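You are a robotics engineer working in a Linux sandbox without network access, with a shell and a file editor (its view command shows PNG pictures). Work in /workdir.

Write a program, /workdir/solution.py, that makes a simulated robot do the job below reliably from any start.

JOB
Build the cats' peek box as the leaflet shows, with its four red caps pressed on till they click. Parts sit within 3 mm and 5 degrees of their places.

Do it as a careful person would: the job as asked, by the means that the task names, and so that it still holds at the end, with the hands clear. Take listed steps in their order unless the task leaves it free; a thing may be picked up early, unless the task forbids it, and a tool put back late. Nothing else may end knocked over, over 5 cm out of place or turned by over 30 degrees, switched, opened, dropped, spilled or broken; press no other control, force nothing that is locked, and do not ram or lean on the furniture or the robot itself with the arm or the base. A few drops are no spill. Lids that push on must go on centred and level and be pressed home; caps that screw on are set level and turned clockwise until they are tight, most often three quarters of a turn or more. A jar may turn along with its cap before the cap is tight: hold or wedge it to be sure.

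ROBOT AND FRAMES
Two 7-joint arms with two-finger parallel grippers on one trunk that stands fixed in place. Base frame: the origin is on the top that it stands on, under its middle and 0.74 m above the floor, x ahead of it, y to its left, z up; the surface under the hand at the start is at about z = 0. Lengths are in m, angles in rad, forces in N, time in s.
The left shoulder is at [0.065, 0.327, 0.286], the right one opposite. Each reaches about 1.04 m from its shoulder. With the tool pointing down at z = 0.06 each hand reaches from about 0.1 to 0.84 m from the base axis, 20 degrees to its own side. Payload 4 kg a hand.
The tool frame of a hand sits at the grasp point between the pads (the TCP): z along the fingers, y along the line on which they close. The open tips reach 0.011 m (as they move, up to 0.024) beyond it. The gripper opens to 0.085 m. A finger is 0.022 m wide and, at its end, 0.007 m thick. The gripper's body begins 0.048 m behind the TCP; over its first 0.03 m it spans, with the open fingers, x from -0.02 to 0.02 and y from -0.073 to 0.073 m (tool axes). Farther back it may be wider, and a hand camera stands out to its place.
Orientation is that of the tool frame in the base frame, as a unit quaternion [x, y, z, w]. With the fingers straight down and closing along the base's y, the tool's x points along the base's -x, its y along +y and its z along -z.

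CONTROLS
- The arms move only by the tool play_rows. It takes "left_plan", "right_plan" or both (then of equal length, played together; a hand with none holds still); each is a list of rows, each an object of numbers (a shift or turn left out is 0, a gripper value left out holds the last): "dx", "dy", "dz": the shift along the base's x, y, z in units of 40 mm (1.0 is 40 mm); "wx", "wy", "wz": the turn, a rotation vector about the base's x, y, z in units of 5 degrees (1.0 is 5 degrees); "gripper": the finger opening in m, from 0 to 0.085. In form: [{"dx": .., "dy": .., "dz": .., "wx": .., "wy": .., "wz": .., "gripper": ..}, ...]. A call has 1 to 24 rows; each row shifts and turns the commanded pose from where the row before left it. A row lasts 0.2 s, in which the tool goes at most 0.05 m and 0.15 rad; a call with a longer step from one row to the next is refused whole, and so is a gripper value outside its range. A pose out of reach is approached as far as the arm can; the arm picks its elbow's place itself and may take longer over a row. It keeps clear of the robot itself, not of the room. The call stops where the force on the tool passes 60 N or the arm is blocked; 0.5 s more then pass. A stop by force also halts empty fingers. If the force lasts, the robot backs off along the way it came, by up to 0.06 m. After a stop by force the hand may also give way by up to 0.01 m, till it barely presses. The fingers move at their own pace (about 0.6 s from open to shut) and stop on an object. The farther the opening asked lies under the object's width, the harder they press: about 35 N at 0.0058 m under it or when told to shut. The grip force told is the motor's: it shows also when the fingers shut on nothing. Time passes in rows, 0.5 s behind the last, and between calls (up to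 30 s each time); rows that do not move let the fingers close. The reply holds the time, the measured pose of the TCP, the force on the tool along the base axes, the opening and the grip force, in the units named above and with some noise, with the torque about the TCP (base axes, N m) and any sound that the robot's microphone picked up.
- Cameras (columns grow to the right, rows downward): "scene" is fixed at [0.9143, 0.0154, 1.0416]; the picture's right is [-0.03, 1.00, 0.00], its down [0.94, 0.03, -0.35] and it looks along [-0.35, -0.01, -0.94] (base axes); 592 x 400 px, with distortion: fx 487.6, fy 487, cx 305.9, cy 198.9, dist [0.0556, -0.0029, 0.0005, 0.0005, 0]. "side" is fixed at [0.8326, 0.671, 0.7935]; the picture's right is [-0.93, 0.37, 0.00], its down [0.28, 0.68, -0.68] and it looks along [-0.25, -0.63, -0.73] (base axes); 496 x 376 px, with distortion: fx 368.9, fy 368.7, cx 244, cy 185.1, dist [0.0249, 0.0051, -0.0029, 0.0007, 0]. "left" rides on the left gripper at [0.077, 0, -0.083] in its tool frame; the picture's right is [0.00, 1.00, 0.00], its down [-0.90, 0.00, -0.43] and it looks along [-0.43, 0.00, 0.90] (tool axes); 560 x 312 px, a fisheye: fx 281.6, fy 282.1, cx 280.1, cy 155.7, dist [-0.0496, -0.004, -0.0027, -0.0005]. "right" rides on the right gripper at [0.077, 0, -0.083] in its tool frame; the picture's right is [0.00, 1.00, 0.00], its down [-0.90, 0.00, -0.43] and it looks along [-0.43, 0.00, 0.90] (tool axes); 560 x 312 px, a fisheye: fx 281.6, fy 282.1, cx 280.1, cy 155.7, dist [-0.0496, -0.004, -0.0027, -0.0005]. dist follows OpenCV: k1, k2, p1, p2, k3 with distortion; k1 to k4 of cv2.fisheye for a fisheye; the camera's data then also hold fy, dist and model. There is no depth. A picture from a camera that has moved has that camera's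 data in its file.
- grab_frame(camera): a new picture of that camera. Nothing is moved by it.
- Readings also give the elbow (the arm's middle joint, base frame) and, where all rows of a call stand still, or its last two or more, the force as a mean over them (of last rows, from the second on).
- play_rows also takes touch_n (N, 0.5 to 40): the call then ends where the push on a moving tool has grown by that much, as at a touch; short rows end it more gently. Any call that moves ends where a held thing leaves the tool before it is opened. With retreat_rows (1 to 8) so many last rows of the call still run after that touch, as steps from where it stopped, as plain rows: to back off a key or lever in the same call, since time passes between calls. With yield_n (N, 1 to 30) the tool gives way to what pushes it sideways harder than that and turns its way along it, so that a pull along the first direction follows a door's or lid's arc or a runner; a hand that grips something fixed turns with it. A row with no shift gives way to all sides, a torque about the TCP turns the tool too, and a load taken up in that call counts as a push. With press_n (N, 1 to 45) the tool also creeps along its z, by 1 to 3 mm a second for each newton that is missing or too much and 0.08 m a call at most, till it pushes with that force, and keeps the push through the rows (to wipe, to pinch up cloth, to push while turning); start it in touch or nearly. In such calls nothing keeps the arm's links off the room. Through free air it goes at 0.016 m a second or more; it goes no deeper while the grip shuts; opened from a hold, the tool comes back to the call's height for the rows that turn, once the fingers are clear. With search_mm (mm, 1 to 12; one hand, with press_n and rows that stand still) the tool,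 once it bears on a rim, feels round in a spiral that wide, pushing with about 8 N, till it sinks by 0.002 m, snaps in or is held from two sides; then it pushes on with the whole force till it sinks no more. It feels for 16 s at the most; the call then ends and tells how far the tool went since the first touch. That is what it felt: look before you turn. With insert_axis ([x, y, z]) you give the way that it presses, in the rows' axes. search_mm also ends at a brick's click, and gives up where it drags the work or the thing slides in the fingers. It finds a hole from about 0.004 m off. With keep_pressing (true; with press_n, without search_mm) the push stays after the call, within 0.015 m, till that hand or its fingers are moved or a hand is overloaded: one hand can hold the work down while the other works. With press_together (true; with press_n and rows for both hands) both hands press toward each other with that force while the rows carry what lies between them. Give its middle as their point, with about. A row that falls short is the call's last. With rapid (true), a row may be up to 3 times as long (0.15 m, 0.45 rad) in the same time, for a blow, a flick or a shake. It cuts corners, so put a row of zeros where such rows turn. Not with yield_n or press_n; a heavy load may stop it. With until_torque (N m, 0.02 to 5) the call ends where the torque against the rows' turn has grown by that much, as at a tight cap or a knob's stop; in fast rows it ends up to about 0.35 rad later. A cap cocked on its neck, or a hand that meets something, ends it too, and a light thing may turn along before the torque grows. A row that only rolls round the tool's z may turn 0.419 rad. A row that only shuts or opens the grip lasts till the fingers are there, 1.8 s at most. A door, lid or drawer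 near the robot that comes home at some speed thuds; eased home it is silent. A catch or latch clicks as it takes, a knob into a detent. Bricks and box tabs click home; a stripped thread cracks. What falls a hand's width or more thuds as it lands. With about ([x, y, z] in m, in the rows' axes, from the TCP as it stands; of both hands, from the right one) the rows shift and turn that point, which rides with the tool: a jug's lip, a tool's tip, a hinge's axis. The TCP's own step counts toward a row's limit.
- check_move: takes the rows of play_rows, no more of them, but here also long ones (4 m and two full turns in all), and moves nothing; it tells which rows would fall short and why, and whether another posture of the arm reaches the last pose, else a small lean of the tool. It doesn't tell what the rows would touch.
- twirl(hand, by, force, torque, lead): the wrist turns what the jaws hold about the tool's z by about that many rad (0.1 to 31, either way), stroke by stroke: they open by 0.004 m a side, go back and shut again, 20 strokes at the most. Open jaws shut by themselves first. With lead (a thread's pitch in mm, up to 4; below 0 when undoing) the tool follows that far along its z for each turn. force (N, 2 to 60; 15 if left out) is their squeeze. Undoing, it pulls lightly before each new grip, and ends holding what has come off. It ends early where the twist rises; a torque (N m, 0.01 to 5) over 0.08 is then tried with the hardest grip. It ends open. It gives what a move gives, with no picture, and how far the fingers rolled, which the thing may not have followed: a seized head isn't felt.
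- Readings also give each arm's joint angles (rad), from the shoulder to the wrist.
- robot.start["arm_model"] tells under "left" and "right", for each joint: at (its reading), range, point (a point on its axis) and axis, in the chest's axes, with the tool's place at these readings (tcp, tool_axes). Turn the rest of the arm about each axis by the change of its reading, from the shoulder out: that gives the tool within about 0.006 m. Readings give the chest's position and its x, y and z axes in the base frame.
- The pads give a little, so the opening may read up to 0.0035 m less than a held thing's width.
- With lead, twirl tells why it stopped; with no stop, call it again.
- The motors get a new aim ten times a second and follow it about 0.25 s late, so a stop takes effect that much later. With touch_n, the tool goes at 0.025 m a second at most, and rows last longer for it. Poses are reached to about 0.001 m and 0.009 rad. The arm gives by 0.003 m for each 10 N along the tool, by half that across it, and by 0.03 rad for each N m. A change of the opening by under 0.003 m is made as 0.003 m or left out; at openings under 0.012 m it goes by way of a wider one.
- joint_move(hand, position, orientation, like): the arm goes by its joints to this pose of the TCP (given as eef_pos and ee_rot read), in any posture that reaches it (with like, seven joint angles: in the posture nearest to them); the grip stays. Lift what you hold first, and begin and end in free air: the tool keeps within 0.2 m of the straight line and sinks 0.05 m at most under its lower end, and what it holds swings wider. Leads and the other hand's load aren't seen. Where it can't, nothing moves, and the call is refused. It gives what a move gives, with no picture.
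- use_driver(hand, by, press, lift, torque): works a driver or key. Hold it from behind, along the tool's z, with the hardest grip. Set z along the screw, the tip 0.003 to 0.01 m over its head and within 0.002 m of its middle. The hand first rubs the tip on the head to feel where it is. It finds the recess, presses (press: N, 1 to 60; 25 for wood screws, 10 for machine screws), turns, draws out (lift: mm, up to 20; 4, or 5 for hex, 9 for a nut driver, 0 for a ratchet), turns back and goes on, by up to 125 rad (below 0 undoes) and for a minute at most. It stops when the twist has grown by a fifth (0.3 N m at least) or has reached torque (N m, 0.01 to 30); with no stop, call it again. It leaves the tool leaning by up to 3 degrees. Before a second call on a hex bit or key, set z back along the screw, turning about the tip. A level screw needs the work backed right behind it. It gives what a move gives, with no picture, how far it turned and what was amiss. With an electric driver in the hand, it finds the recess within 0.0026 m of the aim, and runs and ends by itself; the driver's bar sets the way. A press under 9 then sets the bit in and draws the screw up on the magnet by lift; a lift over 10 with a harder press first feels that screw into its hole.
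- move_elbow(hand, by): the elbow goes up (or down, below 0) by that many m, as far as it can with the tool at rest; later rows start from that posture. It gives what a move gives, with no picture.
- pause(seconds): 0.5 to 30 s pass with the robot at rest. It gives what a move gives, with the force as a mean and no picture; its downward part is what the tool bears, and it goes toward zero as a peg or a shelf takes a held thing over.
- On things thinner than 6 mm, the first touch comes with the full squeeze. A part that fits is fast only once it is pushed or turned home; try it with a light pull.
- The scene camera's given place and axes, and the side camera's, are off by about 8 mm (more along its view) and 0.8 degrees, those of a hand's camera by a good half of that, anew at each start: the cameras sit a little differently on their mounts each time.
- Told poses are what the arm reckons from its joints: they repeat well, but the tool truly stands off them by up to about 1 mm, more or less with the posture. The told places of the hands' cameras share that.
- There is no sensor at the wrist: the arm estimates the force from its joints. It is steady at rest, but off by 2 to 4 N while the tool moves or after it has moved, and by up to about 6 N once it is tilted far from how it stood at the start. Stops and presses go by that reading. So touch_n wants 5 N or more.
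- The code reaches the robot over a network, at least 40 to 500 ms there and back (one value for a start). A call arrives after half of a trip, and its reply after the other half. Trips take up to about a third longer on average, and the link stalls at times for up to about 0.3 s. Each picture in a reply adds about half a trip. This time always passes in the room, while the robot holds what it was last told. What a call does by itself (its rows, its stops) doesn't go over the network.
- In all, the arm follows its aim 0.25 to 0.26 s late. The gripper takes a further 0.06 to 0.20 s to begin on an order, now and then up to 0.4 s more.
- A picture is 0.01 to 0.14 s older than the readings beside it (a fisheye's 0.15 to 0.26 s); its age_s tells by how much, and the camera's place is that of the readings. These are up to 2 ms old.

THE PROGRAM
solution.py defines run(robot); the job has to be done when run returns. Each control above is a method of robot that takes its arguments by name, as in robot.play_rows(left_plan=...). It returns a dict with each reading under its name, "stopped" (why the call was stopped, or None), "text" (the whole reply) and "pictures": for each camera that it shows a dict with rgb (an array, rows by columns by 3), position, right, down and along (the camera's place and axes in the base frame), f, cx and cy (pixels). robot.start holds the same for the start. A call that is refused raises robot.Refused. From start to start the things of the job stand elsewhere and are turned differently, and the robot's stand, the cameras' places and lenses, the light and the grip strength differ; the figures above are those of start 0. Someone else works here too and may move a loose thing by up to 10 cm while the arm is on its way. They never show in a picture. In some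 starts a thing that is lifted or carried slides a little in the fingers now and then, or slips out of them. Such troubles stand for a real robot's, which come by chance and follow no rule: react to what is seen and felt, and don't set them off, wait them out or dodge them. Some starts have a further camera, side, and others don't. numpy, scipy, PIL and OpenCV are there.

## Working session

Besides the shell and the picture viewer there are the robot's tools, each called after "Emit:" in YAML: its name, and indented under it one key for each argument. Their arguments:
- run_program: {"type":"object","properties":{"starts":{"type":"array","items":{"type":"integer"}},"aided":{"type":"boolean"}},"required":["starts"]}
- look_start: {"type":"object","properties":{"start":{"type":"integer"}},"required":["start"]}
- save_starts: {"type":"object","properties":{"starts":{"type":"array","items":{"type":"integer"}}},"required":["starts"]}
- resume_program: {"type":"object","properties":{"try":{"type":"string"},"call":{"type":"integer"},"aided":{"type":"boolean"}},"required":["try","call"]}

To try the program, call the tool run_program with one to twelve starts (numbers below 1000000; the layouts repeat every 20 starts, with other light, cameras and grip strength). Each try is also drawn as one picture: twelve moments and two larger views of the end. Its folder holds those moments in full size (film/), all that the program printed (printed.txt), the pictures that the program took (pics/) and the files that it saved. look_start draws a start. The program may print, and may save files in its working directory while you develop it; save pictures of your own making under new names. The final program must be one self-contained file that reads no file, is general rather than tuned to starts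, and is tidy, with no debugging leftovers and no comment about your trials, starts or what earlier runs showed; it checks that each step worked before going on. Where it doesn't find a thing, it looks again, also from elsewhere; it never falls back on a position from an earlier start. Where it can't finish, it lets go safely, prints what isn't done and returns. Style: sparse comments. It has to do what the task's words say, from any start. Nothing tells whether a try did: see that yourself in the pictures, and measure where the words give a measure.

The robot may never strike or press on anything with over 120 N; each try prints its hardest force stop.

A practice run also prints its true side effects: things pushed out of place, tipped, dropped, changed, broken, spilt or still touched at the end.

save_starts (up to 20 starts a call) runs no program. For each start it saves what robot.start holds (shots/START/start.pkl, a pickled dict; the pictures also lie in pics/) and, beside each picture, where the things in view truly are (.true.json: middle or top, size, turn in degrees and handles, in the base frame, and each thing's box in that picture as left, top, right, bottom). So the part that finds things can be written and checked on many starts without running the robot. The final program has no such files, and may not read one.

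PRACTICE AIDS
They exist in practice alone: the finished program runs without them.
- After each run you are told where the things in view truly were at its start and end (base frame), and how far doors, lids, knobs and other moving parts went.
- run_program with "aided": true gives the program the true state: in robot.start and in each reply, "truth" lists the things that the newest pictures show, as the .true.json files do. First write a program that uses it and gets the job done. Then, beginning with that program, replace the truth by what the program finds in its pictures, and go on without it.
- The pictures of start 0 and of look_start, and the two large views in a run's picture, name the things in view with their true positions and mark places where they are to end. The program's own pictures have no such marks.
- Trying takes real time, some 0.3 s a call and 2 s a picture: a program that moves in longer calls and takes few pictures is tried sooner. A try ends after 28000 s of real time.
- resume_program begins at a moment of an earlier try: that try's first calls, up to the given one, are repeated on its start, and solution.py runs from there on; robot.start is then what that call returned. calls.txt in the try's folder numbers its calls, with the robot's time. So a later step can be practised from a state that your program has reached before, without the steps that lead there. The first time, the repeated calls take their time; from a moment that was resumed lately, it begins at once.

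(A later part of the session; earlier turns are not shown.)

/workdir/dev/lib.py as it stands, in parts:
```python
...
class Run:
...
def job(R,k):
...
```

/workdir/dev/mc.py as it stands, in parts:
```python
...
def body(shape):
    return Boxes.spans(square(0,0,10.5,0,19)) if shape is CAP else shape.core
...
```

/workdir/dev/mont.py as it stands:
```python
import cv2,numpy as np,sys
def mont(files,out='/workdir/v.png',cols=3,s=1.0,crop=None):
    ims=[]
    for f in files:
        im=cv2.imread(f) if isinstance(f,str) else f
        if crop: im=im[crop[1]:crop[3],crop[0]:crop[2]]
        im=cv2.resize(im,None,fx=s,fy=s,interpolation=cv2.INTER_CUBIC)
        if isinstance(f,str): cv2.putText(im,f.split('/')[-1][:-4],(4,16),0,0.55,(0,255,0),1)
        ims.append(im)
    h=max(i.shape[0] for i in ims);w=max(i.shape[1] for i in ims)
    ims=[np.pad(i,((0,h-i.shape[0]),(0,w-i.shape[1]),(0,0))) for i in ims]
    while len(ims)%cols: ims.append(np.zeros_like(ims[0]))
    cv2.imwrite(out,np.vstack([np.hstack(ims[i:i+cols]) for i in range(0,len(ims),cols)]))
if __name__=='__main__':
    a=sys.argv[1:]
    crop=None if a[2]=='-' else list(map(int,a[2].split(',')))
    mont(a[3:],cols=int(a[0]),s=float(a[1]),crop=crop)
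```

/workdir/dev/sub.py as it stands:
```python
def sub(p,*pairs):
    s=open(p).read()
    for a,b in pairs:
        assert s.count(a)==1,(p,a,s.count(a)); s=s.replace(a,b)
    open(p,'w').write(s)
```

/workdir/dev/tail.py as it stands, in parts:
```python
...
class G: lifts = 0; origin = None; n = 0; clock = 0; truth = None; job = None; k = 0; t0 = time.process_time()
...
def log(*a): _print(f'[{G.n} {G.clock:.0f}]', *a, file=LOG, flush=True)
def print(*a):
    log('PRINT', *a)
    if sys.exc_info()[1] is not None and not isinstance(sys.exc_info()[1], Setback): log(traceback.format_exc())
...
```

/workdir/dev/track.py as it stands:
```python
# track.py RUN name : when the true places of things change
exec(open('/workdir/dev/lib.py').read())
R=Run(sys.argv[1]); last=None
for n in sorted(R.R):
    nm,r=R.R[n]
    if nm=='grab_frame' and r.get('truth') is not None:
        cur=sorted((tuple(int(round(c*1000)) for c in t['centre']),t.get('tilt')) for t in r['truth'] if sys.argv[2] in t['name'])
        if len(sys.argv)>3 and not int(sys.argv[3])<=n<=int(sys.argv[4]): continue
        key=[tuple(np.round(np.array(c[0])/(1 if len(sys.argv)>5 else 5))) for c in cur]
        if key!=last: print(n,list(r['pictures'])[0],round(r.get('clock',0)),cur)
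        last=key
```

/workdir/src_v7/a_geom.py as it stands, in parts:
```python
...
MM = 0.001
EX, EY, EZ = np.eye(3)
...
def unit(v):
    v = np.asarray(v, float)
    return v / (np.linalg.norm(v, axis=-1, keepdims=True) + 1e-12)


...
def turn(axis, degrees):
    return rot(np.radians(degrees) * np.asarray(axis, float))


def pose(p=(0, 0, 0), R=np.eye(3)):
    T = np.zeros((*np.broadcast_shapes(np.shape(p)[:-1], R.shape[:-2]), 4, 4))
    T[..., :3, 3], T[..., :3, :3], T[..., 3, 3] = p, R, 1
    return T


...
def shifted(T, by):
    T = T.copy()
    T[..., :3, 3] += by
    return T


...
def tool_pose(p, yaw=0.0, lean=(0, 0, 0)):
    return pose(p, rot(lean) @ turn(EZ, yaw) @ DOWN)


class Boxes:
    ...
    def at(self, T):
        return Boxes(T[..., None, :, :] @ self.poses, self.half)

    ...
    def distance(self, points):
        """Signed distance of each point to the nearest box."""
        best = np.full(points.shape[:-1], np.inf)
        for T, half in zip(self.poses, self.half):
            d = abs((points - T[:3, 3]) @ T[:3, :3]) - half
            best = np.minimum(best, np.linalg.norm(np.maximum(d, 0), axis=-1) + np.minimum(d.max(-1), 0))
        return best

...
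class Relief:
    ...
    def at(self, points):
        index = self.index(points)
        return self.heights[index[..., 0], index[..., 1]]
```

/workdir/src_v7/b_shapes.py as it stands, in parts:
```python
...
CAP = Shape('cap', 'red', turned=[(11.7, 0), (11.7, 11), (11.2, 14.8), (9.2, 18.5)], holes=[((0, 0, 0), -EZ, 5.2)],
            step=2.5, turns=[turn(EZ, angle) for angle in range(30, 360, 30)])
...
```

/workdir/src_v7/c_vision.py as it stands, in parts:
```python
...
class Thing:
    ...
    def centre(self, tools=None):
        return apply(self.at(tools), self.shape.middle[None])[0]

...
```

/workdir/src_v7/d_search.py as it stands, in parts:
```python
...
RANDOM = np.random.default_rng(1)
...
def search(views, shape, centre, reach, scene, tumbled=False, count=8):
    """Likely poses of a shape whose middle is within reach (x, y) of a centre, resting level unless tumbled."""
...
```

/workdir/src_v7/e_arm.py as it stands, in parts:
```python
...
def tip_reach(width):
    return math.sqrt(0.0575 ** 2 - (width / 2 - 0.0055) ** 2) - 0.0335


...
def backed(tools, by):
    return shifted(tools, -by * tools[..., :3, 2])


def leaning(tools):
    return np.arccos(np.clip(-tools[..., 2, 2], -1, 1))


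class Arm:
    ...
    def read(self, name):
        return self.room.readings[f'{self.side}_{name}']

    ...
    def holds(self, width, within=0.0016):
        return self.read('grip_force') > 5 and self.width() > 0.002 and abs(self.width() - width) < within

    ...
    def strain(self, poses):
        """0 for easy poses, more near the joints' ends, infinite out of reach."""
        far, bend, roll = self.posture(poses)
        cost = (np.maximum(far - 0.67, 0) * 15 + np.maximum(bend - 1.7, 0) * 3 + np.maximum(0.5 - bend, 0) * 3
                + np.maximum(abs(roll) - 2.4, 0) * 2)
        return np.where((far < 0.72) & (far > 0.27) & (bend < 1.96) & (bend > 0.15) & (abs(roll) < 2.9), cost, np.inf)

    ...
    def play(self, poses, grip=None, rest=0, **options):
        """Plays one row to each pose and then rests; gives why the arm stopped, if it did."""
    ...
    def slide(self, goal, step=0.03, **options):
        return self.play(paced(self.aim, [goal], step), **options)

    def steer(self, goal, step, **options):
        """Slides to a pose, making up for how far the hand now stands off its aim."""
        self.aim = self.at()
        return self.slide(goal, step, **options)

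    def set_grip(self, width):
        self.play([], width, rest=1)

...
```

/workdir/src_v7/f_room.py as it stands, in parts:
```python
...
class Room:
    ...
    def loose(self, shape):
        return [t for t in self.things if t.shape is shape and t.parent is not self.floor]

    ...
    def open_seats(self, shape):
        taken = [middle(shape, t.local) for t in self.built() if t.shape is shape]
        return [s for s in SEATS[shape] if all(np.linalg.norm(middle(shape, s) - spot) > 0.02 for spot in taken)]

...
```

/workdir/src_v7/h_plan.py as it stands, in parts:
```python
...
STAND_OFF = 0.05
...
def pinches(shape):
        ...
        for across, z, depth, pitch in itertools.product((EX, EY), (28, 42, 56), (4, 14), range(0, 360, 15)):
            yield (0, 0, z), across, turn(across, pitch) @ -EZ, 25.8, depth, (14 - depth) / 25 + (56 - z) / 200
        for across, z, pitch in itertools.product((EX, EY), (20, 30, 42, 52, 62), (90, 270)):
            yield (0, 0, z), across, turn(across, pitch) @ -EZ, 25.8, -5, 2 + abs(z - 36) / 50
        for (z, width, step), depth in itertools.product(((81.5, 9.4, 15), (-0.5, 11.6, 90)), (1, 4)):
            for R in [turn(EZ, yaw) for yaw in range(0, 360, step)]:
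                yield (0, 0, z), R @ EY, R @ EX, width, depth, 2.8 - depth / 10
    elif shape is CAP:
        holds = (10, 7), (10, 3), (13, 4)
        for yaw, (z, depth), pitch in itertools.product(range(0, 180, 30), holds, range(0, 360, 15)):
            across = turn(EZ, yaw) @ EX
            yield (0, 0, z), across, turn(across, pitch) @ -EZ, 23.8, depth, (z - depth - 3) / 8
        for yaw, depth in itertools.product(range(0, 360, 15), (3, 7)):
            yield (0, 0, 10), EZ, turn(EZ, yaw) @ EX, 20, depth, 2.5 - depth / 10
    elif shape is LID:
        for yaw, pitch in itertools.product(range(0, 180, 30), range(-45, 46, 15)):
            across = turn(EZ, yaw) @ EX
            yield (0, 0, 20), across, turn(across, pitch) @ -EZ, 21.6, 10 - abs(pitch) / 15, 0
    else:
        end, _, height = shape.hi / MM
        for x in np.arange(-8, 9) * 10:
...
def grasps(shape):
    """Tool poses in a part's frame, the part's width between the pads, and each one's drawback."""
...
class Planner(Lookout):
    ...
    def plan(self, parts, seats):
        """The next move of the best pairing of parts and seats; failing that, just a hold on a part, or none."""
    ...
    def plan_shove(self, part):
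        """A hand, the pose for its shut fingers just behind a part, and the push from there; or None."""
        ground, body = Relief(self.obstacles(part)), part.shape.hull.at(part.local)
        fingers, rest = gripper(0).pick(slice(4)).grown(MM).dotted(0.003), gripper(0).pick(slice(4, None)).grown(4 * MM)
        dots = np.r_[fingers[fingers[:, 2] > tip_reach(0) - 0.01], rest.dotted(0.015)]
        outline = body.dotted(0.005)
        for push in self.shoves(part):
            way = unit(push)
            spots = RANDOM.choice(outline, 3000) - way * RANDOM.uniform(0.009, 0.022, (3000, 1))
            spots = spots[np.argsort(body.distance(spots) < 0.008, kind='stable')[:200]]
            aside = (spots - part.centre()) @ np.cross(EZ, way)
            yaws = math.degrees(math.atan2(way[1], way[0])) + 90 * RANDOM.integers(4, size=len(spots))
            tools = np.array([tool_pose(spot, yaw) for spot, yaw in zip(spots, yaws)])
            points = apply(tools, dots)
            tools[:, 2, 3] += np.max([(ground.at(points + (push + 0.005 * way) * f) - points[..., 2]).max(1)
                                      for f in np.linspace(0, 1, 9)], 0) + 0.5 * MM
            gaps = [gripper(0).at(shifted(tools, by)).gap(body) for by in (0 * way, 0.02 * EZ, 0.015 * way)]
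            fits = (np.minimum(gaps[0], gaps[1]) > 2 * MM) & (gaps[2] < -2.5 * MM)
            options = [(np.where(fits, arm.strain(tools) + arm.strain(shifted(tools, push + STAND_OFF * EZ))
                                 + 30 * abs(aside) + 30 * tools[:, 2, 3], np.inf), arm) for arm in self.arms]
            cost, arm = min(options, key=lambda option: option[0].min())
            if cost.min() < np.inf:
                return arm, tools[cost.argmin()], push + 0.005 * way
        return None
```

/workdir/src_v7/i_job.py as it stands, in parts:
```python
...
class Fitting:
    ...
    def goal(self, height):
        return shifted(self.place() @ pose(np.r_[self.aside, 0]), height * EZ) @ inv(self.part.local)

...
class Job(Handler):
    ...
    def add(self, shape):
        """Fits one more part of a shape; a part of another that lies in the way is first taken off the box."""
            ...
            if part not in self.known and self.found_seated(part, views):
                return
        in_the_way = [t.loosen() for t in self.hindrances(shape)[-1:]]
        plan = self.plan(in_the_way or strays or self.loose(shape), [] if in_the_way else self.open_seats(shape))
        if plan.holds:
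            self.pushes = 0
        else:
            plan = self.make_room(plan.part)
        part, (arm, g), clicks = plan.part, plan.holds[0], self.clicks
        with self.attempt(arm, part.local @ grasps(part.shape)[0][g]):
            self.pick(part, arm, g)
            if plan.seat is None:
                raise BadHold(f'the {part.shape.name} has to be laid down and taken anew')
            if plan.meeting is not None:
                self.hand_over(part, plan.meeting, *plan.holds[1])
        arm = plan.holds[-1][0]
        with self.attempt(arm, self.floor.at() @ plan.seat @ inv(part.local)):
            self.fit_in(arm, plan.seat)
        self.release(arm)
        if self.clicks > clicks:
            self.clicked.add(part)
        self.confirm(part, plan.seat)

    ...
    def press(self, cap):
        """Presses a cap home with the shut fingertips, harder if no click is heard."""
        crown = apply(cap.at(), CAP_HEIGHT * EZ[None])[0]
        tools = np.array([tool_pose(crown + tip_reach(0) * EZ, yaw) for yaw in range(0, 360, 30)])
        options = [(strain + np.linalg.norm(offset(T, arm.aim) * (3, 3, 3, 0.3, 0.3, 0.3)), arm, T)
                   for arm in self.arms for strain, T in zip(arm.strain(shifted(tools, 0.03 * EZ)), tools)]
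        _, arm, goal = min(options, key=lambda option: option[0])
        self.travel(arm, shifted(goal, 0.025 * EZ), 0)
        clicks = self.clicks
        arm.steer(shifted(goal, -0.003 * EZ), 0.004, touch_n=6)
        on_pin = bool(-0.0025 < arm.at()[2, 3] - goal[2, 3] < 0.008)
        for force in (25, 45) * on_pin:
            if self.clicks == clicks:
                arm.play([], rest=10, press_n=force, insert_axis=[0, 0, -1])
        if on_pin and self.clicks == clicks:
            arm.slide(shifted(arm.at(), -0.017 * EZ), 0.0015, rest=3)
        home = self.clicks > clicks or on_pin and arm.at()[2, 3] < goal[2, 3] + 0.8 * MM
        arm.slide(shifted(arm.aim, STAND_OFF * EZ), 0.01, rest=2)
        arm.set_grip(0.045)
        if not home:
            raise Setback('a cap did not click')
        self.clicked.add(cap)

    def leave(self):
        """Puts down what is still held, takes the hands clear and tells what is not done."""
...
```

```bash
cd /workdir && cat > /tmp/e.py <<'EOF'
exec(open('dev/sub.py').read())
sub('src/h_plan.py',
("""        holds = (10, 7), (10, 3), (13, 4)
        for yaw, (z, depth), pitch in itertools.product(range(0, 180, 30), holds, range(0, 360, 15)):
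            across = turn(EZ, yaw) @ EX
            yield (0, 0, z), across, turn(across, pitch) @ -EZ, 23.8, depth, (z - depth - 3) / 8
""","""        holds = (10, 7, 0), (10, 3, 0.5), (13, 4, 0.75), (4, 3, 2)
        for yaw, (z, depth, cost), pitch in itertools.product(range(0, 180, 15), holds, range(0, 360, 15)):
            across = turn(EZ, yaw) @ EX
            if z > 4 or abs(pitch - 180) in range(60, 121):
                yield (0, 0, z), across, turn(across, pitch) @ -EZ, 23.8, depth, cost
"""),
("""            spots = RANDOM.choice(outline, 3000) - way * RANDOM.uniform(0.009, 0.022, (3000, 1))
            spots = spots[np.argsort(body.distance(spots) < 0.008, kind='stable')[:200]]
            aside = (spots - part.centre()) @ np.cross(EZ, way)
            yaws = math.degrees(math.atan2(way[1], way[0])) + 90 * RANDOM.integers(4, size=len(spots))
            tools = np.array([tool_pose(spot, yaw) for spot, yaw in zip(spots, yaws)])
""","""            spots = RANDOM.choice(outline, 6000) + RANDOM.uniform((-22, -6), (-9, 6), (6000, 2)) @ [way, side] * MM
            spots = spots[np.argsort(body.distance(spots) < 0.008, kind='stable')[:500]]
            yaws = math.degrees(math.atan2(way[1], way[0])) + 90 * RANDOM.integers(4, size=500)
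            leans = RANDOM.uniform(-0.7, 0.7, (500, 3)) * RANDOM.choice([0 * EZ, EX + EY], 500)
            tools = backed(np.array([tool_pose(*row) for row in zip(spots, yaws, leans)]), tip_reach(0))
"""),
("""            way = unit(push)
            spots""","""            way, side = unit([push, np.cross(EZ, push)])
            spots"""),
("""            options = [(np.where(fits, arm.strain(tools) + arm.strain(shifted(tools, push + STAND_OFF * EZ))
                                 + 30 * abs(aside) + 30 * tools[:, 2, 3], np.inf), arm) for arm in self.arms]
""","""            cost = np.where(fits, 30 * (abs((spots - part.centre()) @ side) + tools[:, 2, 3]) + leaning(tools), np.inf)
            options = [(cost + arm.strain(tools) + arm.strain(shifted(tools, push + STAND_OFF * EZ)), arm)
                       for arm in self.arms]
"""))
EOF
python3 /tmp/e.py && (timeout 560 python3 dev/mc2.py 031_start318 1 60 s > /tmp/a.txt 2>&1 &  timeout 560 python3 dev/mc2.py 031_start321 2 60 s > /tmp/b.txt 2>&1; wait); cat /tmp/a.txt /tmp/b.txt
```

```text
floor [ 0.5  -0.02  0.01]
5 side [-101.   43.] d 16 yaw 113 shove [-15.  84.] lean 29 then 1.2 17s
10 side [-104.   68.] d 20 yaw 234 shove [-13.  74.] lean 23 then 2.2 18s
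16 side [107.  71.] d 22 yaw 109 shove [ 0. 85.] lean 0 then 1.2 13s
20 side [-103.   97.] d 18 yaw 49 shove [15. 84.] lean 0 then 0.8 14s
22 side [102.  14.] d 17 yaw 95 shove [ 0. 75.] lean 0 then 3.0 17s
30 side [-108.   49.] d 23 yaw 133 shove [-15.  84.] lean 38 then 0.6 12s
31 side [105. -20.] d 21 yaw 337 shove [ -0. -75.] lean 0 then 1.7 17s
39 side [108.  98.] d 22 yaw 314 shove [ 57. -48.] lean 38 then 0.4 10s
44 side [111.  51.] d 26 yaw 110 shove [ 0. 85.] lean 0 then 2.3 16s
49 side [  31. -138.] d 23 yaw 134 shove [ 52. -19.] lean 32 then 0.6 9s
55 side [100.  75.] d 15 yaw 159 shove [ 32. -56.] lean 41 then 1.2 13s
56 side [101.  11.] d 16 yaw 54 shove [ -0. -25.] lean 0 then inf 17s
{'shove': 12, 'pick': 48}
floor [0.5  0.08 0.01]
3 side [-100.  -96.] d 15 yaw 232 shove [ -0. -75.] lean 22 then 0.3 9s
7 side [-114.    1.] d 29 yaw 222 shove [-29. -80.] lean 34 then 0.8 12s
21 side [  99. -107.] d 13 yaw 137 shove [-26. -70.] lean 0 then 0.5 10s
23 side [-109.  100.] d 24 yaw 132 shove [ 0. 45.] lean 0 then 0.3 10s
28 side [108.  53.] d 23 yaw 124 shove [15. 84.] lean 0 then 2.1 13s
33 side [101. -92.] d 16 yaw 40 shove [22. 61.] lean 27 then inf 17s
42 side [101.  37.] d 16 yaw 127 shove [ 0. 85.] lean 0 then inf 16s
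44 side [-98.  -2.] d 13 yaw 63 shove [-15. -84.] lean 31 then 3.0 17s
58 side [-101.  100.] d 16 yaw 210 shove [-48. -57.] lean 26 then 0.5 11s
{'pick': 51, 'shove': 9}
```

```bash
cd /workdir && cat > /tmp/ps.py <<'EOF'
import glob,re,numpy as np
rows=[]
for f in sorted(glob.glob('runs/0[23][0-9]_start*/log.txt')):
    snap=False; seq=[]
    for l in open(f):
        if 'heard: snap' in l: snap=True
        m=re.search(r'press at \[\s*(\S+)\s+(\S+)\s+(\S+)\s*\] \[(\S+), (\S+), (\S+)\]',l)
        if m:
            x,y,z,fx,fy,fz=map(float,m.groups())
            if z<30: seq.append((z,fz,snap))
            elif seq: rows.append((f[5:17],seq)); seq=[]
            snap=False
import collections
print(collections.Counter(tuple(s for _,_,s in q) for _,q in rows))
t=np.array([q[0][0] for _,q in rows]); print('touch',np.percentile(t,[0,5,50,95,100]))
for name,sel in (('25 snap',[q[1] for _,q in rows if len(q)>1 and q[1][2]]),('25 nosnap',[q[1] for _,q in rows if len(q)>1 and not q[1][2]]),('45 snap',[q[2] for _,q in rows if len(q)>2 and q[2][2]])):
    if sel: a=np.array(sel); print(name,len(a),np.percentile(a[:,0],[0,5,50,95,100]),np.percentile(a[:,1],[0,5,50,95,100]))
for n,q in rows:
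    if len(q)!=2 or not q[1][2] or q[1][0]>20.4: print(n,q)
EOF
python3 /tmp/ps.py; python3 dev/track.py 031_start328 cap 660 680 | head -20; cat dev/resume.py
```

```text
Counter({(False, True): 200, (False, False, True): 25, (True,): 1})
touch [20.6 21.  21.7 22.2 23.3]
25 snap 200 [19.   19.7  20.35 21.   21.9 ] [22.8   23.595 24.7   26.105 26.9  ]
25 nosnap 25 [20.5  20.72 21.1  21.5  22.2 ] [23.2  24.12 24.9  25.3  25.7 ]
45 snap 25 [19.5  19.8  20.2  20.56 21.2 ] [43.2  43.44 44.8  45.98 46.1 ]
020_start266 [(21.5, 6.5, False), (20.6, 24.9, True)]
020_start266 [(21.4, 6.8, False), (21.0, 24.6, False), (20.2, 46.1, True)]
020_start266 [(21.4, 1.5, False), (20.8, 24.9, False), (20.0, 43.4, True)]
020_start268 [(21.6, 0.3, False), (20.5, 25.1, True)]
020_start268 [(22.0, -0.3, False), (20.6, 24.3, True)]
020_start269 [(21.9, 0.3, False), (20.5, 25.9, True)]
020_start269 [(21.7, 1.3, False), (20.6, 25.3, True)]
020_start270 [(22.2, 0.6, False), (20.9, 25.3, True)]
020_start270 [(21.9, 1.8, False), (20.8, 23.9, True)]
020_start272 [(22.2, 0.9, False), (21.1, 25.3, True)]
020_start274 [(22.1, 2.0, False), (20.9, 26.7, True)]
020_start274 [(22.1, 0.8, False), (21.1, 25.0, True)]
020_start274 [(22.2, 1.7, False), (20.8, 23.5, True)]
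020_start276 [(22.0, 0.8, False), (20.9, 25.0, True)]
020_start276 [(22.0, 0.6, False), (20.7, 24.5, True)]
020_start276 [(22.0, 1.7, False), (20.6, 24.9, True)]
020_start276 [(22.0, -0.1, False), (21.0, 25.3, True)]
020_start277 [(21.9, 0.1, False), (20.5, 24.0, True)]
022_start280 [(21.9, 1.5, False), (21.4, 25.0, False), (20.3, 43.6, True)]
022_start281 [(22.1, 1.1, False), (20.6, 24.9, True)]
022_start285 [(22.1, -0.5, False), (20.9, 24.6, True)]
022_start285 [(22.0, -2.6, False), (20.6, 24.0, True)]
022_start285 [(21.8, 0.1, False), (20.5, 24.3, True)]
022_start286 [(22.0, 1.0, False), (20.6, 25.6, True)]
022_start291 [(21.7, 0.8, False), (20.5, 24.9, True)]
022_start293 [(22.0, 1.4, False), (21.5, 25.0, False), (20.3, 44.9, True)]
022_start293 [(21.4, 1.2, False), (20.5, 24.6, True)]
022_start295 [(22.1, 0.3, False), (20.8, 24.8, True)]
022_start298 [(21.7, 0.9, False), (20.6, 25.5, True)]
022_start298 [(21.7, 1.7, False), (21.2, 24.9, False), (20.3, 46.0, True)]
022_start298 [(22.0, 0.8, False), (20.5, 25.6, True)]
022_start299 [(22.4, 2.7, False), (21.1, 25.2, True)]
022_start299 [(22.5, 1.2, False), (21.0, 25.1, True)]
022_start299 [(22.4, 1.1, False), (20.9, 26.3, True)]
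022_start299 [(21.3, 1.8, False), (20.9, 24.6, False), (20.3, 44.1, True)]
024_start283 [(21.8, 3.5, False), (21.4, 23.2, False), (20.1, 45.9, True)]
024_start283 [(21.9, 1.4, False), (20.7, 26.1, True)]
024_start283 [(21.9, 2.3, False), (20.6, 24.6, True)]
025_start282 [(22.1, 3.6, False), (20.7, 24.4, True)]
025_start282 [(21.7, 2.0, False), (21.4, 24.8, False), (20.1, 44.1, True)]
025_start284 [(21.8, 1.8, False), (20.5, 25.6, True)]
025_start287 [(21.6, 0.3, False), (21.0, 24.8, False), (19.9, 45.1, True)]
025_start287 [(21.3, 2.1, False), (21.1, 24.2, False), (20.2, 44.6, True)]
025_start288 [(21.9, 0.8, False), (20.6, 25.8, True)]
025_start288 [(22.2, 3.0, False), (20.9, 24.2, True)]
025_start289 [(22.1, 2.0, False), (20.7, 23.5, True)]
025_start292 [(22.8, 3.8, False), (21.3, 24.5, True)]
025_start292 [(22.4, 3.3, False), (20.9, 24.7, True)]
025_start294 [(21.8, 0.6, False), (20.7, 25.2, True)]
025_start294 [(21.8, 0.1, False), (20.7, 24.7, True)]
025_start296 [(20.9, 2.3, False), (20.9, 24.6, False), (20.0, 44.4, True)]
025_start297 [(22.0, -1.1, False), (20.7, 25.0, True)]
025_start297 [(22.0, 1.5, False), (20.5, 24.8, True)]
025_start297 [(22.0, 0.0, False), (20.5, 25.4, True)]
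027_start300 [(21.7, 1.4, False), (20.5, 24.3, True)]
027_start301 [(21.6, 1.6, False), (21.3, 25.7, False), (20.2, 45.3, True)]
027_start301 [(22.6, -0.1, False), (21.2, 24.5, True)]
027_start301 [(22.0, -1.5, False), (21.0, 23.6, True)]
027_start302 [(22.1, -0.3, False), (20.5, 24.2, True)]
027_start303 [(22.2, -0.2, False), (20.9, 26.2, True)]
027_start303 [(21.8, -1.2, False), (20.5, 24.4, True)]
027_start304 [(22.2, 0.2, False), (20.7, 24.8, True)]
027_start304 [(22.2, 1.2, False), (21.4, 25.3, False), (20.6, 45.7, True)]
027_start304 [(22.0, 0.9, False), (20.9, 25.0, True)]
027_start305 [(21.7, 0.5, False), (21.1, 24.5, False), (20.2, 45.4, True)]
027_start306 [(21.1, -0.9, False), (21.1, 24.9, False), (20.1, 45.4, True)]
027_start306 [(21.4, -0.2, False), (20.5, 26.1, True)]
027_start307 [(21.9, 2.0, False), (20.6, 24.8, True)]
027_start307 [(21.7, 2.7, False), (20.5, 24.4, True)]
027_start308 [(23.3, 2.6, False), (21.9, 22.9, True)]
027_start308 [(22.6, 2.6, False), (21.2, 25.7, True)]
027_start308 [(22.8, 1.5, False), (21.4, 23.9, True)]
027_start308 [(22.9, 1.8, False), (22.2, 24.9, False), (21.2, 43.6, True)]
027_start309 [(22.0, -0.6, False), (20.5, 25.7, True)]
027_start309 [(21.9, -0.7, False), (20.6, 24.3, True)]
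028_start312 [(21.1, 1.3, False), (20.5, 24.8, False), (19.8, 45.0, True)]
028_start312 [(21.6, 0.8, False), (21.0, 24.9, False), (19.8, 44.6, True)]
028_start312 [(21.8, 2.5, False), (21.4, 24.1, False), (20.4, 45.4, True)]
028_start313 [(21.9, 1.4, False), (20.5, 24.0, True)]
028_start313 [(22.2, 1.1, False), (20.9, 24.6, True)]
028_start314 [(21.2, 2.1, False), (21.1, 25.1, False), (19.9, 44.8, True)]
028_start315 [(22.0, 1.4, False), (20.7, 24.8, True)]
028_start316 [(22.0, 2.6, False), (20.8, 24.0, True)]
028_start322 [(22.0, 1.7, False), (21.3, 25.3, False), (20.3, 43.2, True)]
028_start329 [(21.7, 0.9, False), (20.6, 25.2, True)]
031_start318 [(21.7, 0.6, False), (21.1, 24.6, False), (19.9, 44.7, True)]
031_start320 [(22.2, 0.4, False), (21.5, 24.4, False), (20.4, 43.8, True)]
031_start320 [(22.2, -0.1, False), (21.0, 24.5, True)]
031_start320 [(21.9, 0.9, False), (20.6, 23.5, True)]
031_start321 [(21.9, 1.5, False), (20.6, 24.7, True)]
031_start321 [(21.8, 2.0, False), (20.6, 23.5, True)]
031_start323 [(22.0, 2.2, False), (20.7, 24.2, True)]
031_start323 [(22.1, 1.0, False), (20.7, 25.5, True)]
031_start323 [(21.1, 2.5, False), (20.7, 25.1, False), (19.5, 44.5, True)]
031_start325 [(21.8, -0.8, False), (20.5, 24.3, True)]
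031_start326 [(22.2, 1.0, False), (20.8, 25.4, True)]
031_start326 [(21.8, -0.6, False), (20.5, 24.6, True)]
031_start328 [(21.1, 1.1, True)]
031_start328 [(21.5, 2.9, False), (21.2, 25.1, False), (20.1, 45.2, True)]
660 left 0 [((433, -17, 100), 0), ((433, 178, 102), 0), ((490, 264, 20), 0), ((648, 110, 20), 0)]
# resume.py RUN k [experiment.py] : builds a solution.py that restores dump k of RUN (resume at the last moving call before it)
import base64,zlib
exec(open('/workdir/dev/lib.py').read())
R=Run(sys.argv[1]); d=R.D[int(sys.argv[2])]
n=max(m for m in R.R if m<=d['n'] and R.R[m][0] not in('grab_frame','check_move'))
start={k:v for k,v in R.R[0][1].items() if k not in('truth','text')}
if d.get('origin'): start=d['origin']
blob=base64.b85encode(zlib.compress(pickle.dumps((start,{k:v for k,v in d.items() if k not in('views','truth','origin')})))).decode()
src=''.join(open(f).read() for f in sorted(glob.glob('/workdir/src/*.py')))+open('/workdir/dev/tail.py').read()
src+=f'''
import base64,zlib
ORIGIN,STATE=pickle.loads(zlib.decompress(base64.b85decode({blob!r})))
def _restored(s,r):
    G.job=s; now=r.start; G.origin=ORIGIN
    r.start={{**ORIGIN,'pictures':{{c:{{**p,'rgb':np.zeros((4,4,3))}} for c,p in ORIGIN['pictures'].items()}}}}
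    _ji(s,r); s.readings=now
    names={{x.name:x for x in (FLOOR,BOARD,*SEATS)}}
    s.things=[Thing(names[n],T,p) for n,T,p in STATE['things']]
    s.floor=next(t for t in s.things if t.shape is FLOOR); s.board=next(t for t in s.things if t.shape is BOARD); s.limits=Boxes(*STATE['limits']) if 'limits' in STATE else surroundings(s.board.local)
    for t in s.things:
        if t.parent=='floor': t.parent=s.floor
    for a,(m,c,aim,grip) in zip(s.arms,STATE['arms']):
        a.mount.local,a.camera,a.aim,a.grip=m,c,aim,grip; a.mount.cast=STATE.get('casts',{{}}).get(a.side,a.mount.cast)
        a.held=next((t for t in s.things if t.parent==a.side),None)
        if a.held: G.nominal=a.held.local
    s.clicked={{s.things[i] for i in STATE.get('clicked',[])}}
Job.__init__=_restored
Job.survey=lambda s: None
'''
if len(sys.argv)>3: src+=open(sys.argv[3]).read()
open('/workdir/solution.py','w').write(src); compile(src,'s','exec')
base=len(open(R.dir+'/calls.txt').readlines())-max(R.R)
print('resume',os.path.basename(R.dir),'call',n+base)
```

```bash
cd /workdir && cat > /tmp/e.py <<'EOF'
exec(open('dev/sub.py').read())
sub('src/i_job.py',
("""        part, (arm, g), clicks = plan.part, plan.holds[0], self.clicks
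""","""        part, (arm, g), self.clicks = plan.part, plan.holds[0], 0
"""),
("""        if self.clicks > clicks:
            self.clicked.add(part)
""",""),
("""        clicks = self.clicks
        arm.steer(shifted(goal, -0.003 * EZ), 0.004, touch_n=6)
        on_pin = bool(-0.0025 < arm.at()[2, 3] - goal[2, 3] < 0.008)
        for force in (25, 45) * on_pin:
            if self.clicks == clicks:
                arm.play([], rest=10, press_n=force, insert_axis=[0, 0, -1])
        if on_pin and self.clicks == clicks:
            arm.slide(shifted(arm.at(), -0.017 * EZ), 0.0015, rest=3)
        home = self.clicks > clicks or on_pin and arm.at()[2, 3] < goal[2, 3] + 0.8 * MM
""","""        arm.steer(shifted(goal, -0.003 * EZ), 0.004, touch_n=6)
        on_pin, before_pressing = bool(-0.0025 < arm.at()[2, 3] - goal[2, 3] < 0.008), self.clicks
        for force in (25, 45) * on_pin:
            if self.clicks == before_pressing:
                arm.play([], rest=10, press_n=force, insert_axis=[0, 0, -1])
        if on_pin and not self.clicks:
            arm.slide(shifted(arm.at(), -0.017 * EZ), 0.0015, rest=3)
        home = on_pin and (self.clicks or arm.at()[2, 3] < goal[2, 3] + 0.8 * MM)
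"""),
("""        self.clicked.add(cap)
""","""        self.clicked.add(cap)
        self.clicks = 0
"""))
EOF
python3 /tmp/e.py && cat > /tmp/exp.py <<'EOF'

_r0 = Job.__init__
def _r1(s, r):
    _r0(s, r); s.clicked.discard(max(s.clicked, key=lambda t: t.centre()[1])); s.clicks = 1
Job.__init__ = _r1
EOF
python3 dev/resume.py 031_start328 149 /tmp/exp.py
```

```text
resume 031_start328 call 670
```

Emit:
resume_program:
  try: "031_start328"
  call: 670
  aided: true

```text
start 328: the program ran to its end; ended at 1431 s after 96 calls; force stops 0; side effects: none; picture: runs/032_start328/film.png
truly, at the start (base frame, m): corner post middle [0.568, -0.406, 0.013], turned -16.0 degrees; corner post middle [0.628, -0.371, 0.042], turned 86.0 degrees; corner post middle [0.635, -0.173, 0.053], turned 0.0 degrees; corner post middle [0.635, -0.107, 0.053], turned 180.0 degrees; long wall middle [0.455, 0.355, 0.038], turned 90.0 degrees; short wall middle [0.555, 0.355, 0.039], turned 90.0 degrees; long wall middle [0.405, 0.355, 0.038], turned 90.0 degrees; short wall middle [0.505, 0.355, 0.039], turned 90.0 degrees; long divider middle [0.655, 0.355, 0.04], turned 90.0 degrees; short divider middle [0.605, 0.355, 0.041], turned 90.0 degrees; peek box lid middle [0.465, -0.205, 0.033], turned 90.0 degrees; post cap middle [0.49, 0.264, 0.02], turned -93.0 degrees; post cap middle [0.648, 0.05, 0.02], turned 90.0 degrees; post cap middle [0.648, 0.11, 0.02], turned 90.0 degrees; post cap middle [0.648, 0.17, 0.02], turned 90.0 degrees; peek box leaflet middle [0.203, 0.008, 0.133], turned 85.0 degrees
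truly, at the end (base frame, m): corner post middle [0.568, 0.177, 0.057], turned -180.0 degrees; corner post middle [0.568, -0.018, 0.057], turned 90.0 degrees; corner post middle [0.434, -0.017, 0.057], turned 0.0 degrees; corner post middle [0.434, 0.177, 0.057], turned -90.0 degrees; long wall middle [0.434, 0.08, 0.054], turned 90.0 degrees; short wall middle [0.501, -0.017, 0.055], turned 0.0 degrees; long wall middle [0.568, 0.08, 0.054], turned -90.0 degrees; short wall middle [0.501, 0.177, 0.055], turned 180.0 degrees; long divider middle [0.501, 0.08, 0.052], turned -90.0 degrees; short divider middle [0.501, 0.08, 0.053], turned -180.0 degrees; peek box lid middle [0.501, 0.08, 0.099], turned 90.0 degrees; post cap middle [0.568, -0.018, 0.1], turned 65.0 degrees; post cap middle [0.434, -0.017, 0.1], turned -159.0 degrees; post cap middle [0.568, 0.177, 0.1], turned -160.0 degrees; post cap middle [0.435, 0.177, 0.102], turned 22.0 degrees; tea towel middle [0.75, -0.702, 0.142], its own corners [[0.917, -0.815, 0.14], [0.915, -0.811, 0.142], [0.908, -0.812, 0.143], [0.904, -0.812, 0.146]], 27% lying open
```

```bash
cd /workdir && head -20 runs/032_start328/log.txt | cut -c1-200; python3 - <<'EOF'
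exec(open('/workdir/dev/lib.py').read())
for name,a,b in (('031_start328',655,690),('032_start328',0,200)):
    R=Run(name); last=None
    for n,(nm,q) in R.R.items():
        if a<=n<=b:
            for x in q.get('truth') or []:
                if 'cap' in x['name'] and abs(x['centre'][0]-0.435)<0.01 and x['centre'][1]>0.1:
                    s={k:v for k,v in x.items() if k not in('box','boxes','name')}
                    if s!=last: print(name,n,nm,s)
                    last=s
EOF
```

```text
[2 1247]    press at [-0.2 -0.  44.9] [0.6, 1.1, 0.6] None
[3 1250]     play_rows stopped in row 7 (left hand): touch
[3 1250]    press at [ 0.7 -0.  21.4] [-0.1, 1.2, 2.1] stopped in row 7 (left hand): the force on the tool changed 
[4 1252]    press at [ 2.  -0.6 21.3] [-3.2, 2.6, 25.4] None
[5 1255]    press at [ 2.8 -1.4 21. ] [-6.5, 5.7, 46.3] None
[6 1257]    press at [ 0.2 -0.5 49.7] [0.6, -0.1, -2.4] None
[7 1259]    press at [ 0.1 -0.4 49.5] [0.8, 0.1, -2.3] None
[7 1259] == add cap #1
[17 1280] inspect cap True +2 0.75 19 [647 111  10] z[-0. -0.  1.] yaw-140 true[ 0.7 -0.5  0.4] yaw90.0 tilt0 #2
[20 1285] inspect cap True +1 0.78 18 [490 264  10] z[-0.  0.  1.] yaw-127 true[-0.  -0.   0.7] yaw-93.0 tilt0 #3
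[20 1285] PLAN cap 0.76 [647 111  10] z[-0. -0.  1.] yaw-140 seat [-97.  67.  80.] left [ 0  0 31] z[ 0.  0. -1.] yaw120 lean 0 0 cpu 2.0 #4
[26 1299] take left err [-0.3   0.03 -0.27 -0.07  0.22  0.16] true[ 0.1 -0.1  0.4] yaw90.0 tilt0
[27 1301]    width 0.0229 29.6 [-0.3, 1.0, 1.0]
[35 1316] gauge [0.66 0.56 0.78] inhand [-0.3  0.1 -0.2  0.3 -0.1 -0. ] floor [ 0.7 -1.   0.2  0.1] obs [-0.5  0.  -1. ] err [-0.1  0.4 27.2  0.1  0.2  0. ] #5
[36 1319]       lower 18.0 [0. 0.] [-0.9  0.2 17.7  0.1  0.2  0. ] [-0.3, 0.9, 0.5]
[38 1319] gauge [0.61 0.58 0.77] inhand [-0.5  0.2 -0.1  0.3 -0.1 -0. ] floor [ 0.  -0.2 -0.   0.1] obs [-0.4  0.6 -0.9] err [-0.8  0.3 17.5  0.   0.3 -0. ] #6
[39 1322]       lower 15.0 [0. 0.] [ 0.4  0.6 15.4  0.  -0.2  0.1] [1.0, 1.5, 0.5]
[40 1324]       lower 11.5 [0. 0.] [ 0.2 -0.6 11.6  0.  -0.2  0.1] [-0.5, 1.3, 1.1]
[41 1326]       lower 2.0 [0. 0.] [ 0.3 -0.3  1.6 -0.5  0.2 -0.5] [-0.2, 0.6, 0.5]
[43 1326] gauge [0.65 0.65 0.78] inhand [-0.6  0.2  0.1  0.2 -0.1 -0. ] floor [0.1 0.  0.1 0. ] obs [-0.4  0.8 -1. ] err [ 0.2 -0.5  1.4 -0.5  0.1 -0.5] #7
031_start328 655 grab_frame {'centre': [0.433, 0.178, 0.119], 'size': [0.024, 0.024, 0.02], 'yaw': 23.0, 'tilt': 0, 'foot_top_z': [0.109, 0.129]}
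031_start328 656 grab_frame {'centre': [0.433, 0.177, 0.119], 'size': [0.024, 0.024, 0.02], 'yaw': 23.0, 'tilt': 1, 'foot_top_z': [0.109, 0.129]}
031_start328 657 play_rows {'centre': [0.434, 0.178, 0.115], 'size': [0.024, 0.024, 0.02], 'yaw': 23.0, 'tilt': 0, 'foot_top_z': [0.105, 0.125]}
031_start328 658 play_rows {'centre': [0.434, 0.177, 0.112], 'size': [0.024, 0.024, 0.02], 'yaw': 23.0, 'tilt': 0, 'foot_top_z': [0.102, 0.122]}
031_start328 659 play_rows {'centre': [0.433, 0.178, 0.102], 'size': [0.024, 0.024, 0.02], 'yaw': 23.0, 'tilt': 0, 'foot_top_z': [0.092, 0.112]}
031_start328 662 play_rows {'centre': [0.434, 0.178, 0.102], 'size': [0.024, 0.024, 0.02], 'yaw': 23.0, 'tilt': 0, 'foot_top_z': [0.092, 0.112]}
031_start328 668 play_rows {'centre': [0.434, 0.177, 0.102], 'size': [0.024, 0.024, 0.02], 'yaw': 23.0, 'tilt': 0, 'foot_top_z': [0.091, 0.112]}
031_start328 669 play_rows {'centre': [0.434, 0.178, 0.102], 'size': [0.024, 0.024, 0.02], 'yaw': 23.0, 'tilt': 0, 'foot_top_z': [0.092, 0.112]}
032_start328 0 start {'centre': [0.434, 0.178, 0.102], 'size': [0.024, 0.024, 0.02], 'yaw': 23.0, 'tilt': 0, 'foot_top_z': [0.092, 0.112]}
032_start328 3 play_rows {'centre': [0.434, 0.178, 0.102], 'size': [0.024, 0.024, 0.02], 'yaw': 23.0, 'tilt': 0, 'foot_top_z': [0.091, 0.112]}
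032_start328 4 play_rows {'centre': [0.435, 0.177, 0.101], 'size': [0.024, 0.024, 0.02], 'yaw': 23.0, 'tilt': 1, 'foot_top_z': [0.091, 0.112]}
032_start328 5 play_rows {'centre': [0.436, 0.176, 0.101], 'size': [0.024, 0.024, 0.02], 'yaw': 23.0, 'tilt': 1, 'foot_top_z': [0.091, 0.112]}
032_start328 6 play_rows {'centre': [0.433, 0.177, 0.102], 'size': [0.024, 0.024, 0.02], 'yaw': 22.0, 'tilt': 0, 'foot_top_z': [0.092, 0.112]}
032_start328 51 play_rows {'centre': [0.435, 0.177, 0.102], 'size': [0.024, 0.024, 0.02], 'yaw': 22.0, 'tilt': 1, 'foot_top_z': [0.091, 0.112]}
032_start328 52 play_rows {'centre': [0.437, 0.177, 0.105], 'size': [0.024, 0.024, 0.02], 'yaw': 22.0, 'tilt': 2, 'foot_top_z': [0.094, 0.115]}
032_start328 53 play_rows {'centre': [0.435, 0.178, 0.102], 'size': [0.024, 0.024, 0.02], 'yaw': 22.0, 'tilt': 0, 'foot_top_z': [0.092, 0.112]}
032_start328 88 play_rows {'centre': [0.435, 0.177, 0.102], 'size': [0.024, 0.024, 0.02], 'yaw': 22.0, 'tilt': 0, 'foot_top_z': [0.091, 0.112]}
032_start328 89 play_rows {'centre': [0.435, 0.177, 0.102], 'size': [0.024, 0.024, 0.02], 'yaw': 22.0, 'tilt': 0, 'foot_top_z': [0.092, 0.112]}
```

```bash
cd /workdir && awk -F'[][ ]' '$2>=49 && $2<=55' runs/032_start328/log.txt | cut -c1-160; cat > /tmp/exp.py <<'EOF'

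def _exp(s):
    cap = max(s.clicked, key=lambda t: t.centre()[1]); arm = s.arms[0]
    def show(tag): log(tag, arm.read('contact_force'), arm.read('grip_width'), [(x['name'][-4:], x['centre']) for x in G.truth if x['name'][-3:] in ('cap', 'lid', 'ost')])
    goal = pose(cap.at()[:3, 3] + 0.031 * EZ, arm.aim[:3, :3])
    arm.slide(goal, 0.005, rest=1, touch_n=7); arm.set_grip(0); show('shut')
    for i in range(3):
        arm.slide(shifted(arm.aim, 0.002 * EZ), 0.001, rest=3); show('pull')
    arm.slide(goal, 0.002, rest=1); arm.set_grip(0.045); arm.slide(shifted(goal, 0.05 * EZ)); show('end')
Job.build = _exp
EOF
python3 dev/resume.py 031_start328 149 /tmp/exp.py
```

```text
[49 1335]    press at [-0.6 -0.  45.3] [0.8, 1.0, 0.3] None
[50 1337]     play_rows stopped in row 8 (left hand): touch
[50 1337]    press at [ 0.6 -0.2 20.9] [-0.9, 1.7, 2.1] stopped in row 8 (left hand): the force on the tool changed 
[51 1340]    press at [ 3.6 -0.7 20.5] [-4.2, 2.6, 24.7] None
[52 1343]     play_rows heard: snap
[52 1343]    press at [ 6.  -0.9 19.8] [-9.1, 2.8, 44.7] None
[53 1345]    press at [ 0.2 -0.  40.9] [0.3, 0.8, -0.5] None
[54 1346]    press at [ 0.2 -0.  41. ] [0.5, 0.9, -0.8] None
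[54 1346] == add cap #9
[54 1346] PLAN cap 0.8 [490 264  10] z[-0.  0.  1.] yaw-127 seat [97. 67. 80.] left [ 0  0 31] z[ 0.  0. -1.] yaw-120 lean 0 0 cpu 0.9 #10
resume 031_start328 call 670
```

Emit:
resume_program:
  try: "031_start328"
  call: 670
  aided: true

```text
start 328: the program ran to its end; ended at 1272 s after 13 calls; force stops 0; side effects: none; picture: runs/033_start328/film.png
truly, at the start (base frame, m): corner post middle [0.568, -0.406, 0.013], turned -16.0 degrees; corner post middle [0.628, -0.371, 0.042], turned 86.0 degrees; corner post middle [0.635, -0.173, 0.053], turned 0.0 degrees; corner post middle [0.635, -0.107, 0.053], turned 180.0 degrees; long wall middle [0.455, 0.355, 0.038], turned 90.0 degrees; short wall middle [0.555, 0.355, 0.039], turned 90.0 degrees; long wall middle [0.405, 0.355, 0.038], turned 90.0 degrees; short wall middle [0.505, 0.355, 0.039], turned 90.0 degrees; long divider middle [0.655, 0.355, 0.04], turned 90.0 degrees; short divider middle [0.605, 0.355, 0.041], turned 90.0 degrees; peek box lid middle [0.465, -0.205, 0.033], turned 90.0 degrees; post cap middle [0.49, 0.264, 0.02], turned -93.0 degrees; post cap middle [0.648, 0.05, 0.02], turned 90.0 degrees; post cap middle [0.648, 0.11, 0.02], turned 90.0 degrees; post cap middle [0.648, 0.17, 0.02], turned 90.0 degrees; peek box leaflet middle [0.203, 0.008, 0.133], turned 85.0 degrees
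truly, at the end (base frame, m): corner post middle [0.567, 0.177, 0.057], turned 180.0 degrees; corner post middle [0.568, -0.017, 0.057], turned 90.0 degrees; corner post middle [0.433, -0.017, 0.057], turned 0.0 degrees; corner post middle [0.433, 0.177, 0.057], turned -90.0 degrees; long wall middle [0.433, 0.08, 0.054], turned 90.0 degrees; short wall middle [0.501, -0.017, 0.055], turned 0.0 degrees; long wall middle [0.567, 0.08, 0.054], turned -90.0 degrees; short wall middle [0.5, 0.177, 0.055], turned -180.0 degrees; long divider middle [0.5, 0.08, 0.052], turned -90.0 degrees; short divider middle [0.5, 0.08, 0.053], turned -180.0 degrees; peek box lid middle [0.5, 0.08, 0.099], turned 90.0 degrees; post cap middle [0.49, 0.264, 0.02], turned -93.0 degrees; post cap middle [0.433, -0.017, 0.1], turned -159.0 degrees; post cap middle [0.648, 0.11, 0.02], turned 90.0 degrees; post cap middle [0.433, 0.178, 0.102], turned 23.0 degrees; tea towel middle [0.75, -0.702, 0.142], its own corners [[0.917, -0.815, 0.14], [0.915, -0.811, 0.142], [0.908, -0.812, 0.143], [0.904, -0.812, 0.146]], 27% lying open
```

```bash
cd /workdir && cut -c1-420 runs/033_start328/log.txt
```

```text
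[2 1250] shut [0.8, 1.8, 2.1] 0.0229 [('post', [0.567, 0.177, 0.057]), ('post', [0.568, -0.017, 0.057]), ('post', [0.433, -0.017, 0.057]), ('post', [0.433, 0.177, 0.057]), (' lid', [0.5, 0.08, 0.099]), (' cap', [0.49, 0.264, 0.02]), (' cap', [0.433, -0.017, 0.1]), (' cap', [0.648, 0.11, 0.02]), (' cap', [0.432, 0.177, 0.102])]
[3 1252] pull [1.2, 0.9, 0.7] 0.0229 [('post', [0.567, 0.177, 0.057]), ('post', [0.568, -0.017, 0.057]), ('post', [0.433, -0.017, 0.057]), ('post', [0.433, 0.177, 0.059]), (' lid', [0.5, 0.08, 0.1]), (' cap', [0.49, 0.264, 0.02]), (' cap', [0.433, -0.017, 0.1]), (' cap', [0.648, 0.11, 0.02]), (' cap', [0.432, 0.177, 0.103])]
[4 1253] pull [1.4, 0.3, -0.3] 0.0229 [('post', [0.567, 0.177, 0.057]), ('post', [0.568, -0.017, 0.057]), ('post', [0.433, -0.017, 0.057]), ('post', [0.432, 0.177, 0.061]), (' lid', [0.5, 0.08, 0.101]), (' cap', [0.49, 0.264, 0.02]), (' cap', [0.433, -0.017, 0.1]), (' cap', [0.648, 0.11, 0.02]), (' cap', [0.432, 0.177, 0.105])]
[5 1255] pull [0.4, -0.5, -1.5] 0.0229 [('post', [0.567, 0.177, 0.057]), ('post', [0.567, -0.017, 0.057]), ('post', [0.433, -0.017, 0.057]), ('post', [0.432, 0.177, 0.062]), (' lid', [0.499, 0.079, 0.102]), (' cap', [0.49, 0.264, 0.02]), (' cap', [0.433, -0.018, 0.101]), (' cap', [0.648, 0.11, 0.02]), (' cap', [0.432, 0.177, 0.107])]
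[8 1259] end [0.5, 1.0, -2.1] 0.0448 [('post', [0.567, 0.177, 0.057]), ('post', [0.568, -0.017, 0.057]), ('post', [0.433, -0.017, 0.057]), ('post', [0.433, 0.177, 0.057]), (' lid', [0.5, 0.08, 0.099]), (' cap', [0.49, 0.264, 0.02]), (' cap', [0.433, -0.017, 0.1]), (' cap', [0.648, 0.11, 0.02]), (' cap', [0.433, 0.178, 0.102])]
[13 1272] PRINT Not done: 2 x cap to fit
[13 1272] END cpu 0 MB 143
```

```bash
cd /workdir && cp src_v7/i_job.py src/i_job.py && sed -i 's/arm.steer(shifted(goal, -0.003 \* EZ), 0.004, touch_n=6)/arm.steer(shifted(goal, -0.003 * EZ), 0.002, touch_n=6)/' src/i_job.py && diff src_v7/i_job.py src/i_job.py; python3 dev/resume.py 031_start318 175
```

```text
416c416
<         arm.steer(shifted(goal, -0.003 * EZ), 0.004, touch_n=6)
---
>         arm.steer(shifted(goal, -0.003 * EZ), 0.002, touch_n=6)
resume 031_start318 call 788
```

```bash
cd /workdir && cat > /tmp/t.py <<'EOF'
exec(open('/workdir/dev/lib.py').read())
R=Run('031_start318')
for k in (166,177):
    J,_=job(R,k); part=J.loose(CAP)[0]; t=time.time(); p=J.plan([part],J.open_seats(CAP)); P,W,C=grasps(CAP)
    print(k,p.cost,p.seat is not None,[(a.side,np.round(P[g][:3,3]*1000),C[g],round(math.degrees(leaning(part.local@P[g])))) for a,g in p.holds],time.time()-t,len(P))
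    w=J.plan_shove(part); print('  shove',w and (w[0].side,w[1][:3,3]*1000,w[1][:3,2],w[2]*1000))
EOF
python3 /tmp/t.py
```

```text
166 7.349812945419808 True [('left', array([ 0., 18., -6.]), np.float64(2.0), 30), ('right', array([ 0.,  0., 33.]), np.float64(0.75), 90)] 2.523254156112671 2064
  shove ('right', array([ 389.15, -120.44,   37.69]), array([ 0.36, -0.51, -0.78]), array([  7.81, -44.32,   0.  ]))
177 7.575058172366092 True [('left', array([ 0., 18., -6.]), np.float64(2.0), 30), ('right', array([ 0.,  0., 33.]), np.float64(0.75), 90)] 1.2497766017913818 2064
  shove ('left', array([ 408.07, -168.33,   35.16]), array([ 0.,  0., -1.]), array([-41.78,  49.79,   0.  ]))
```

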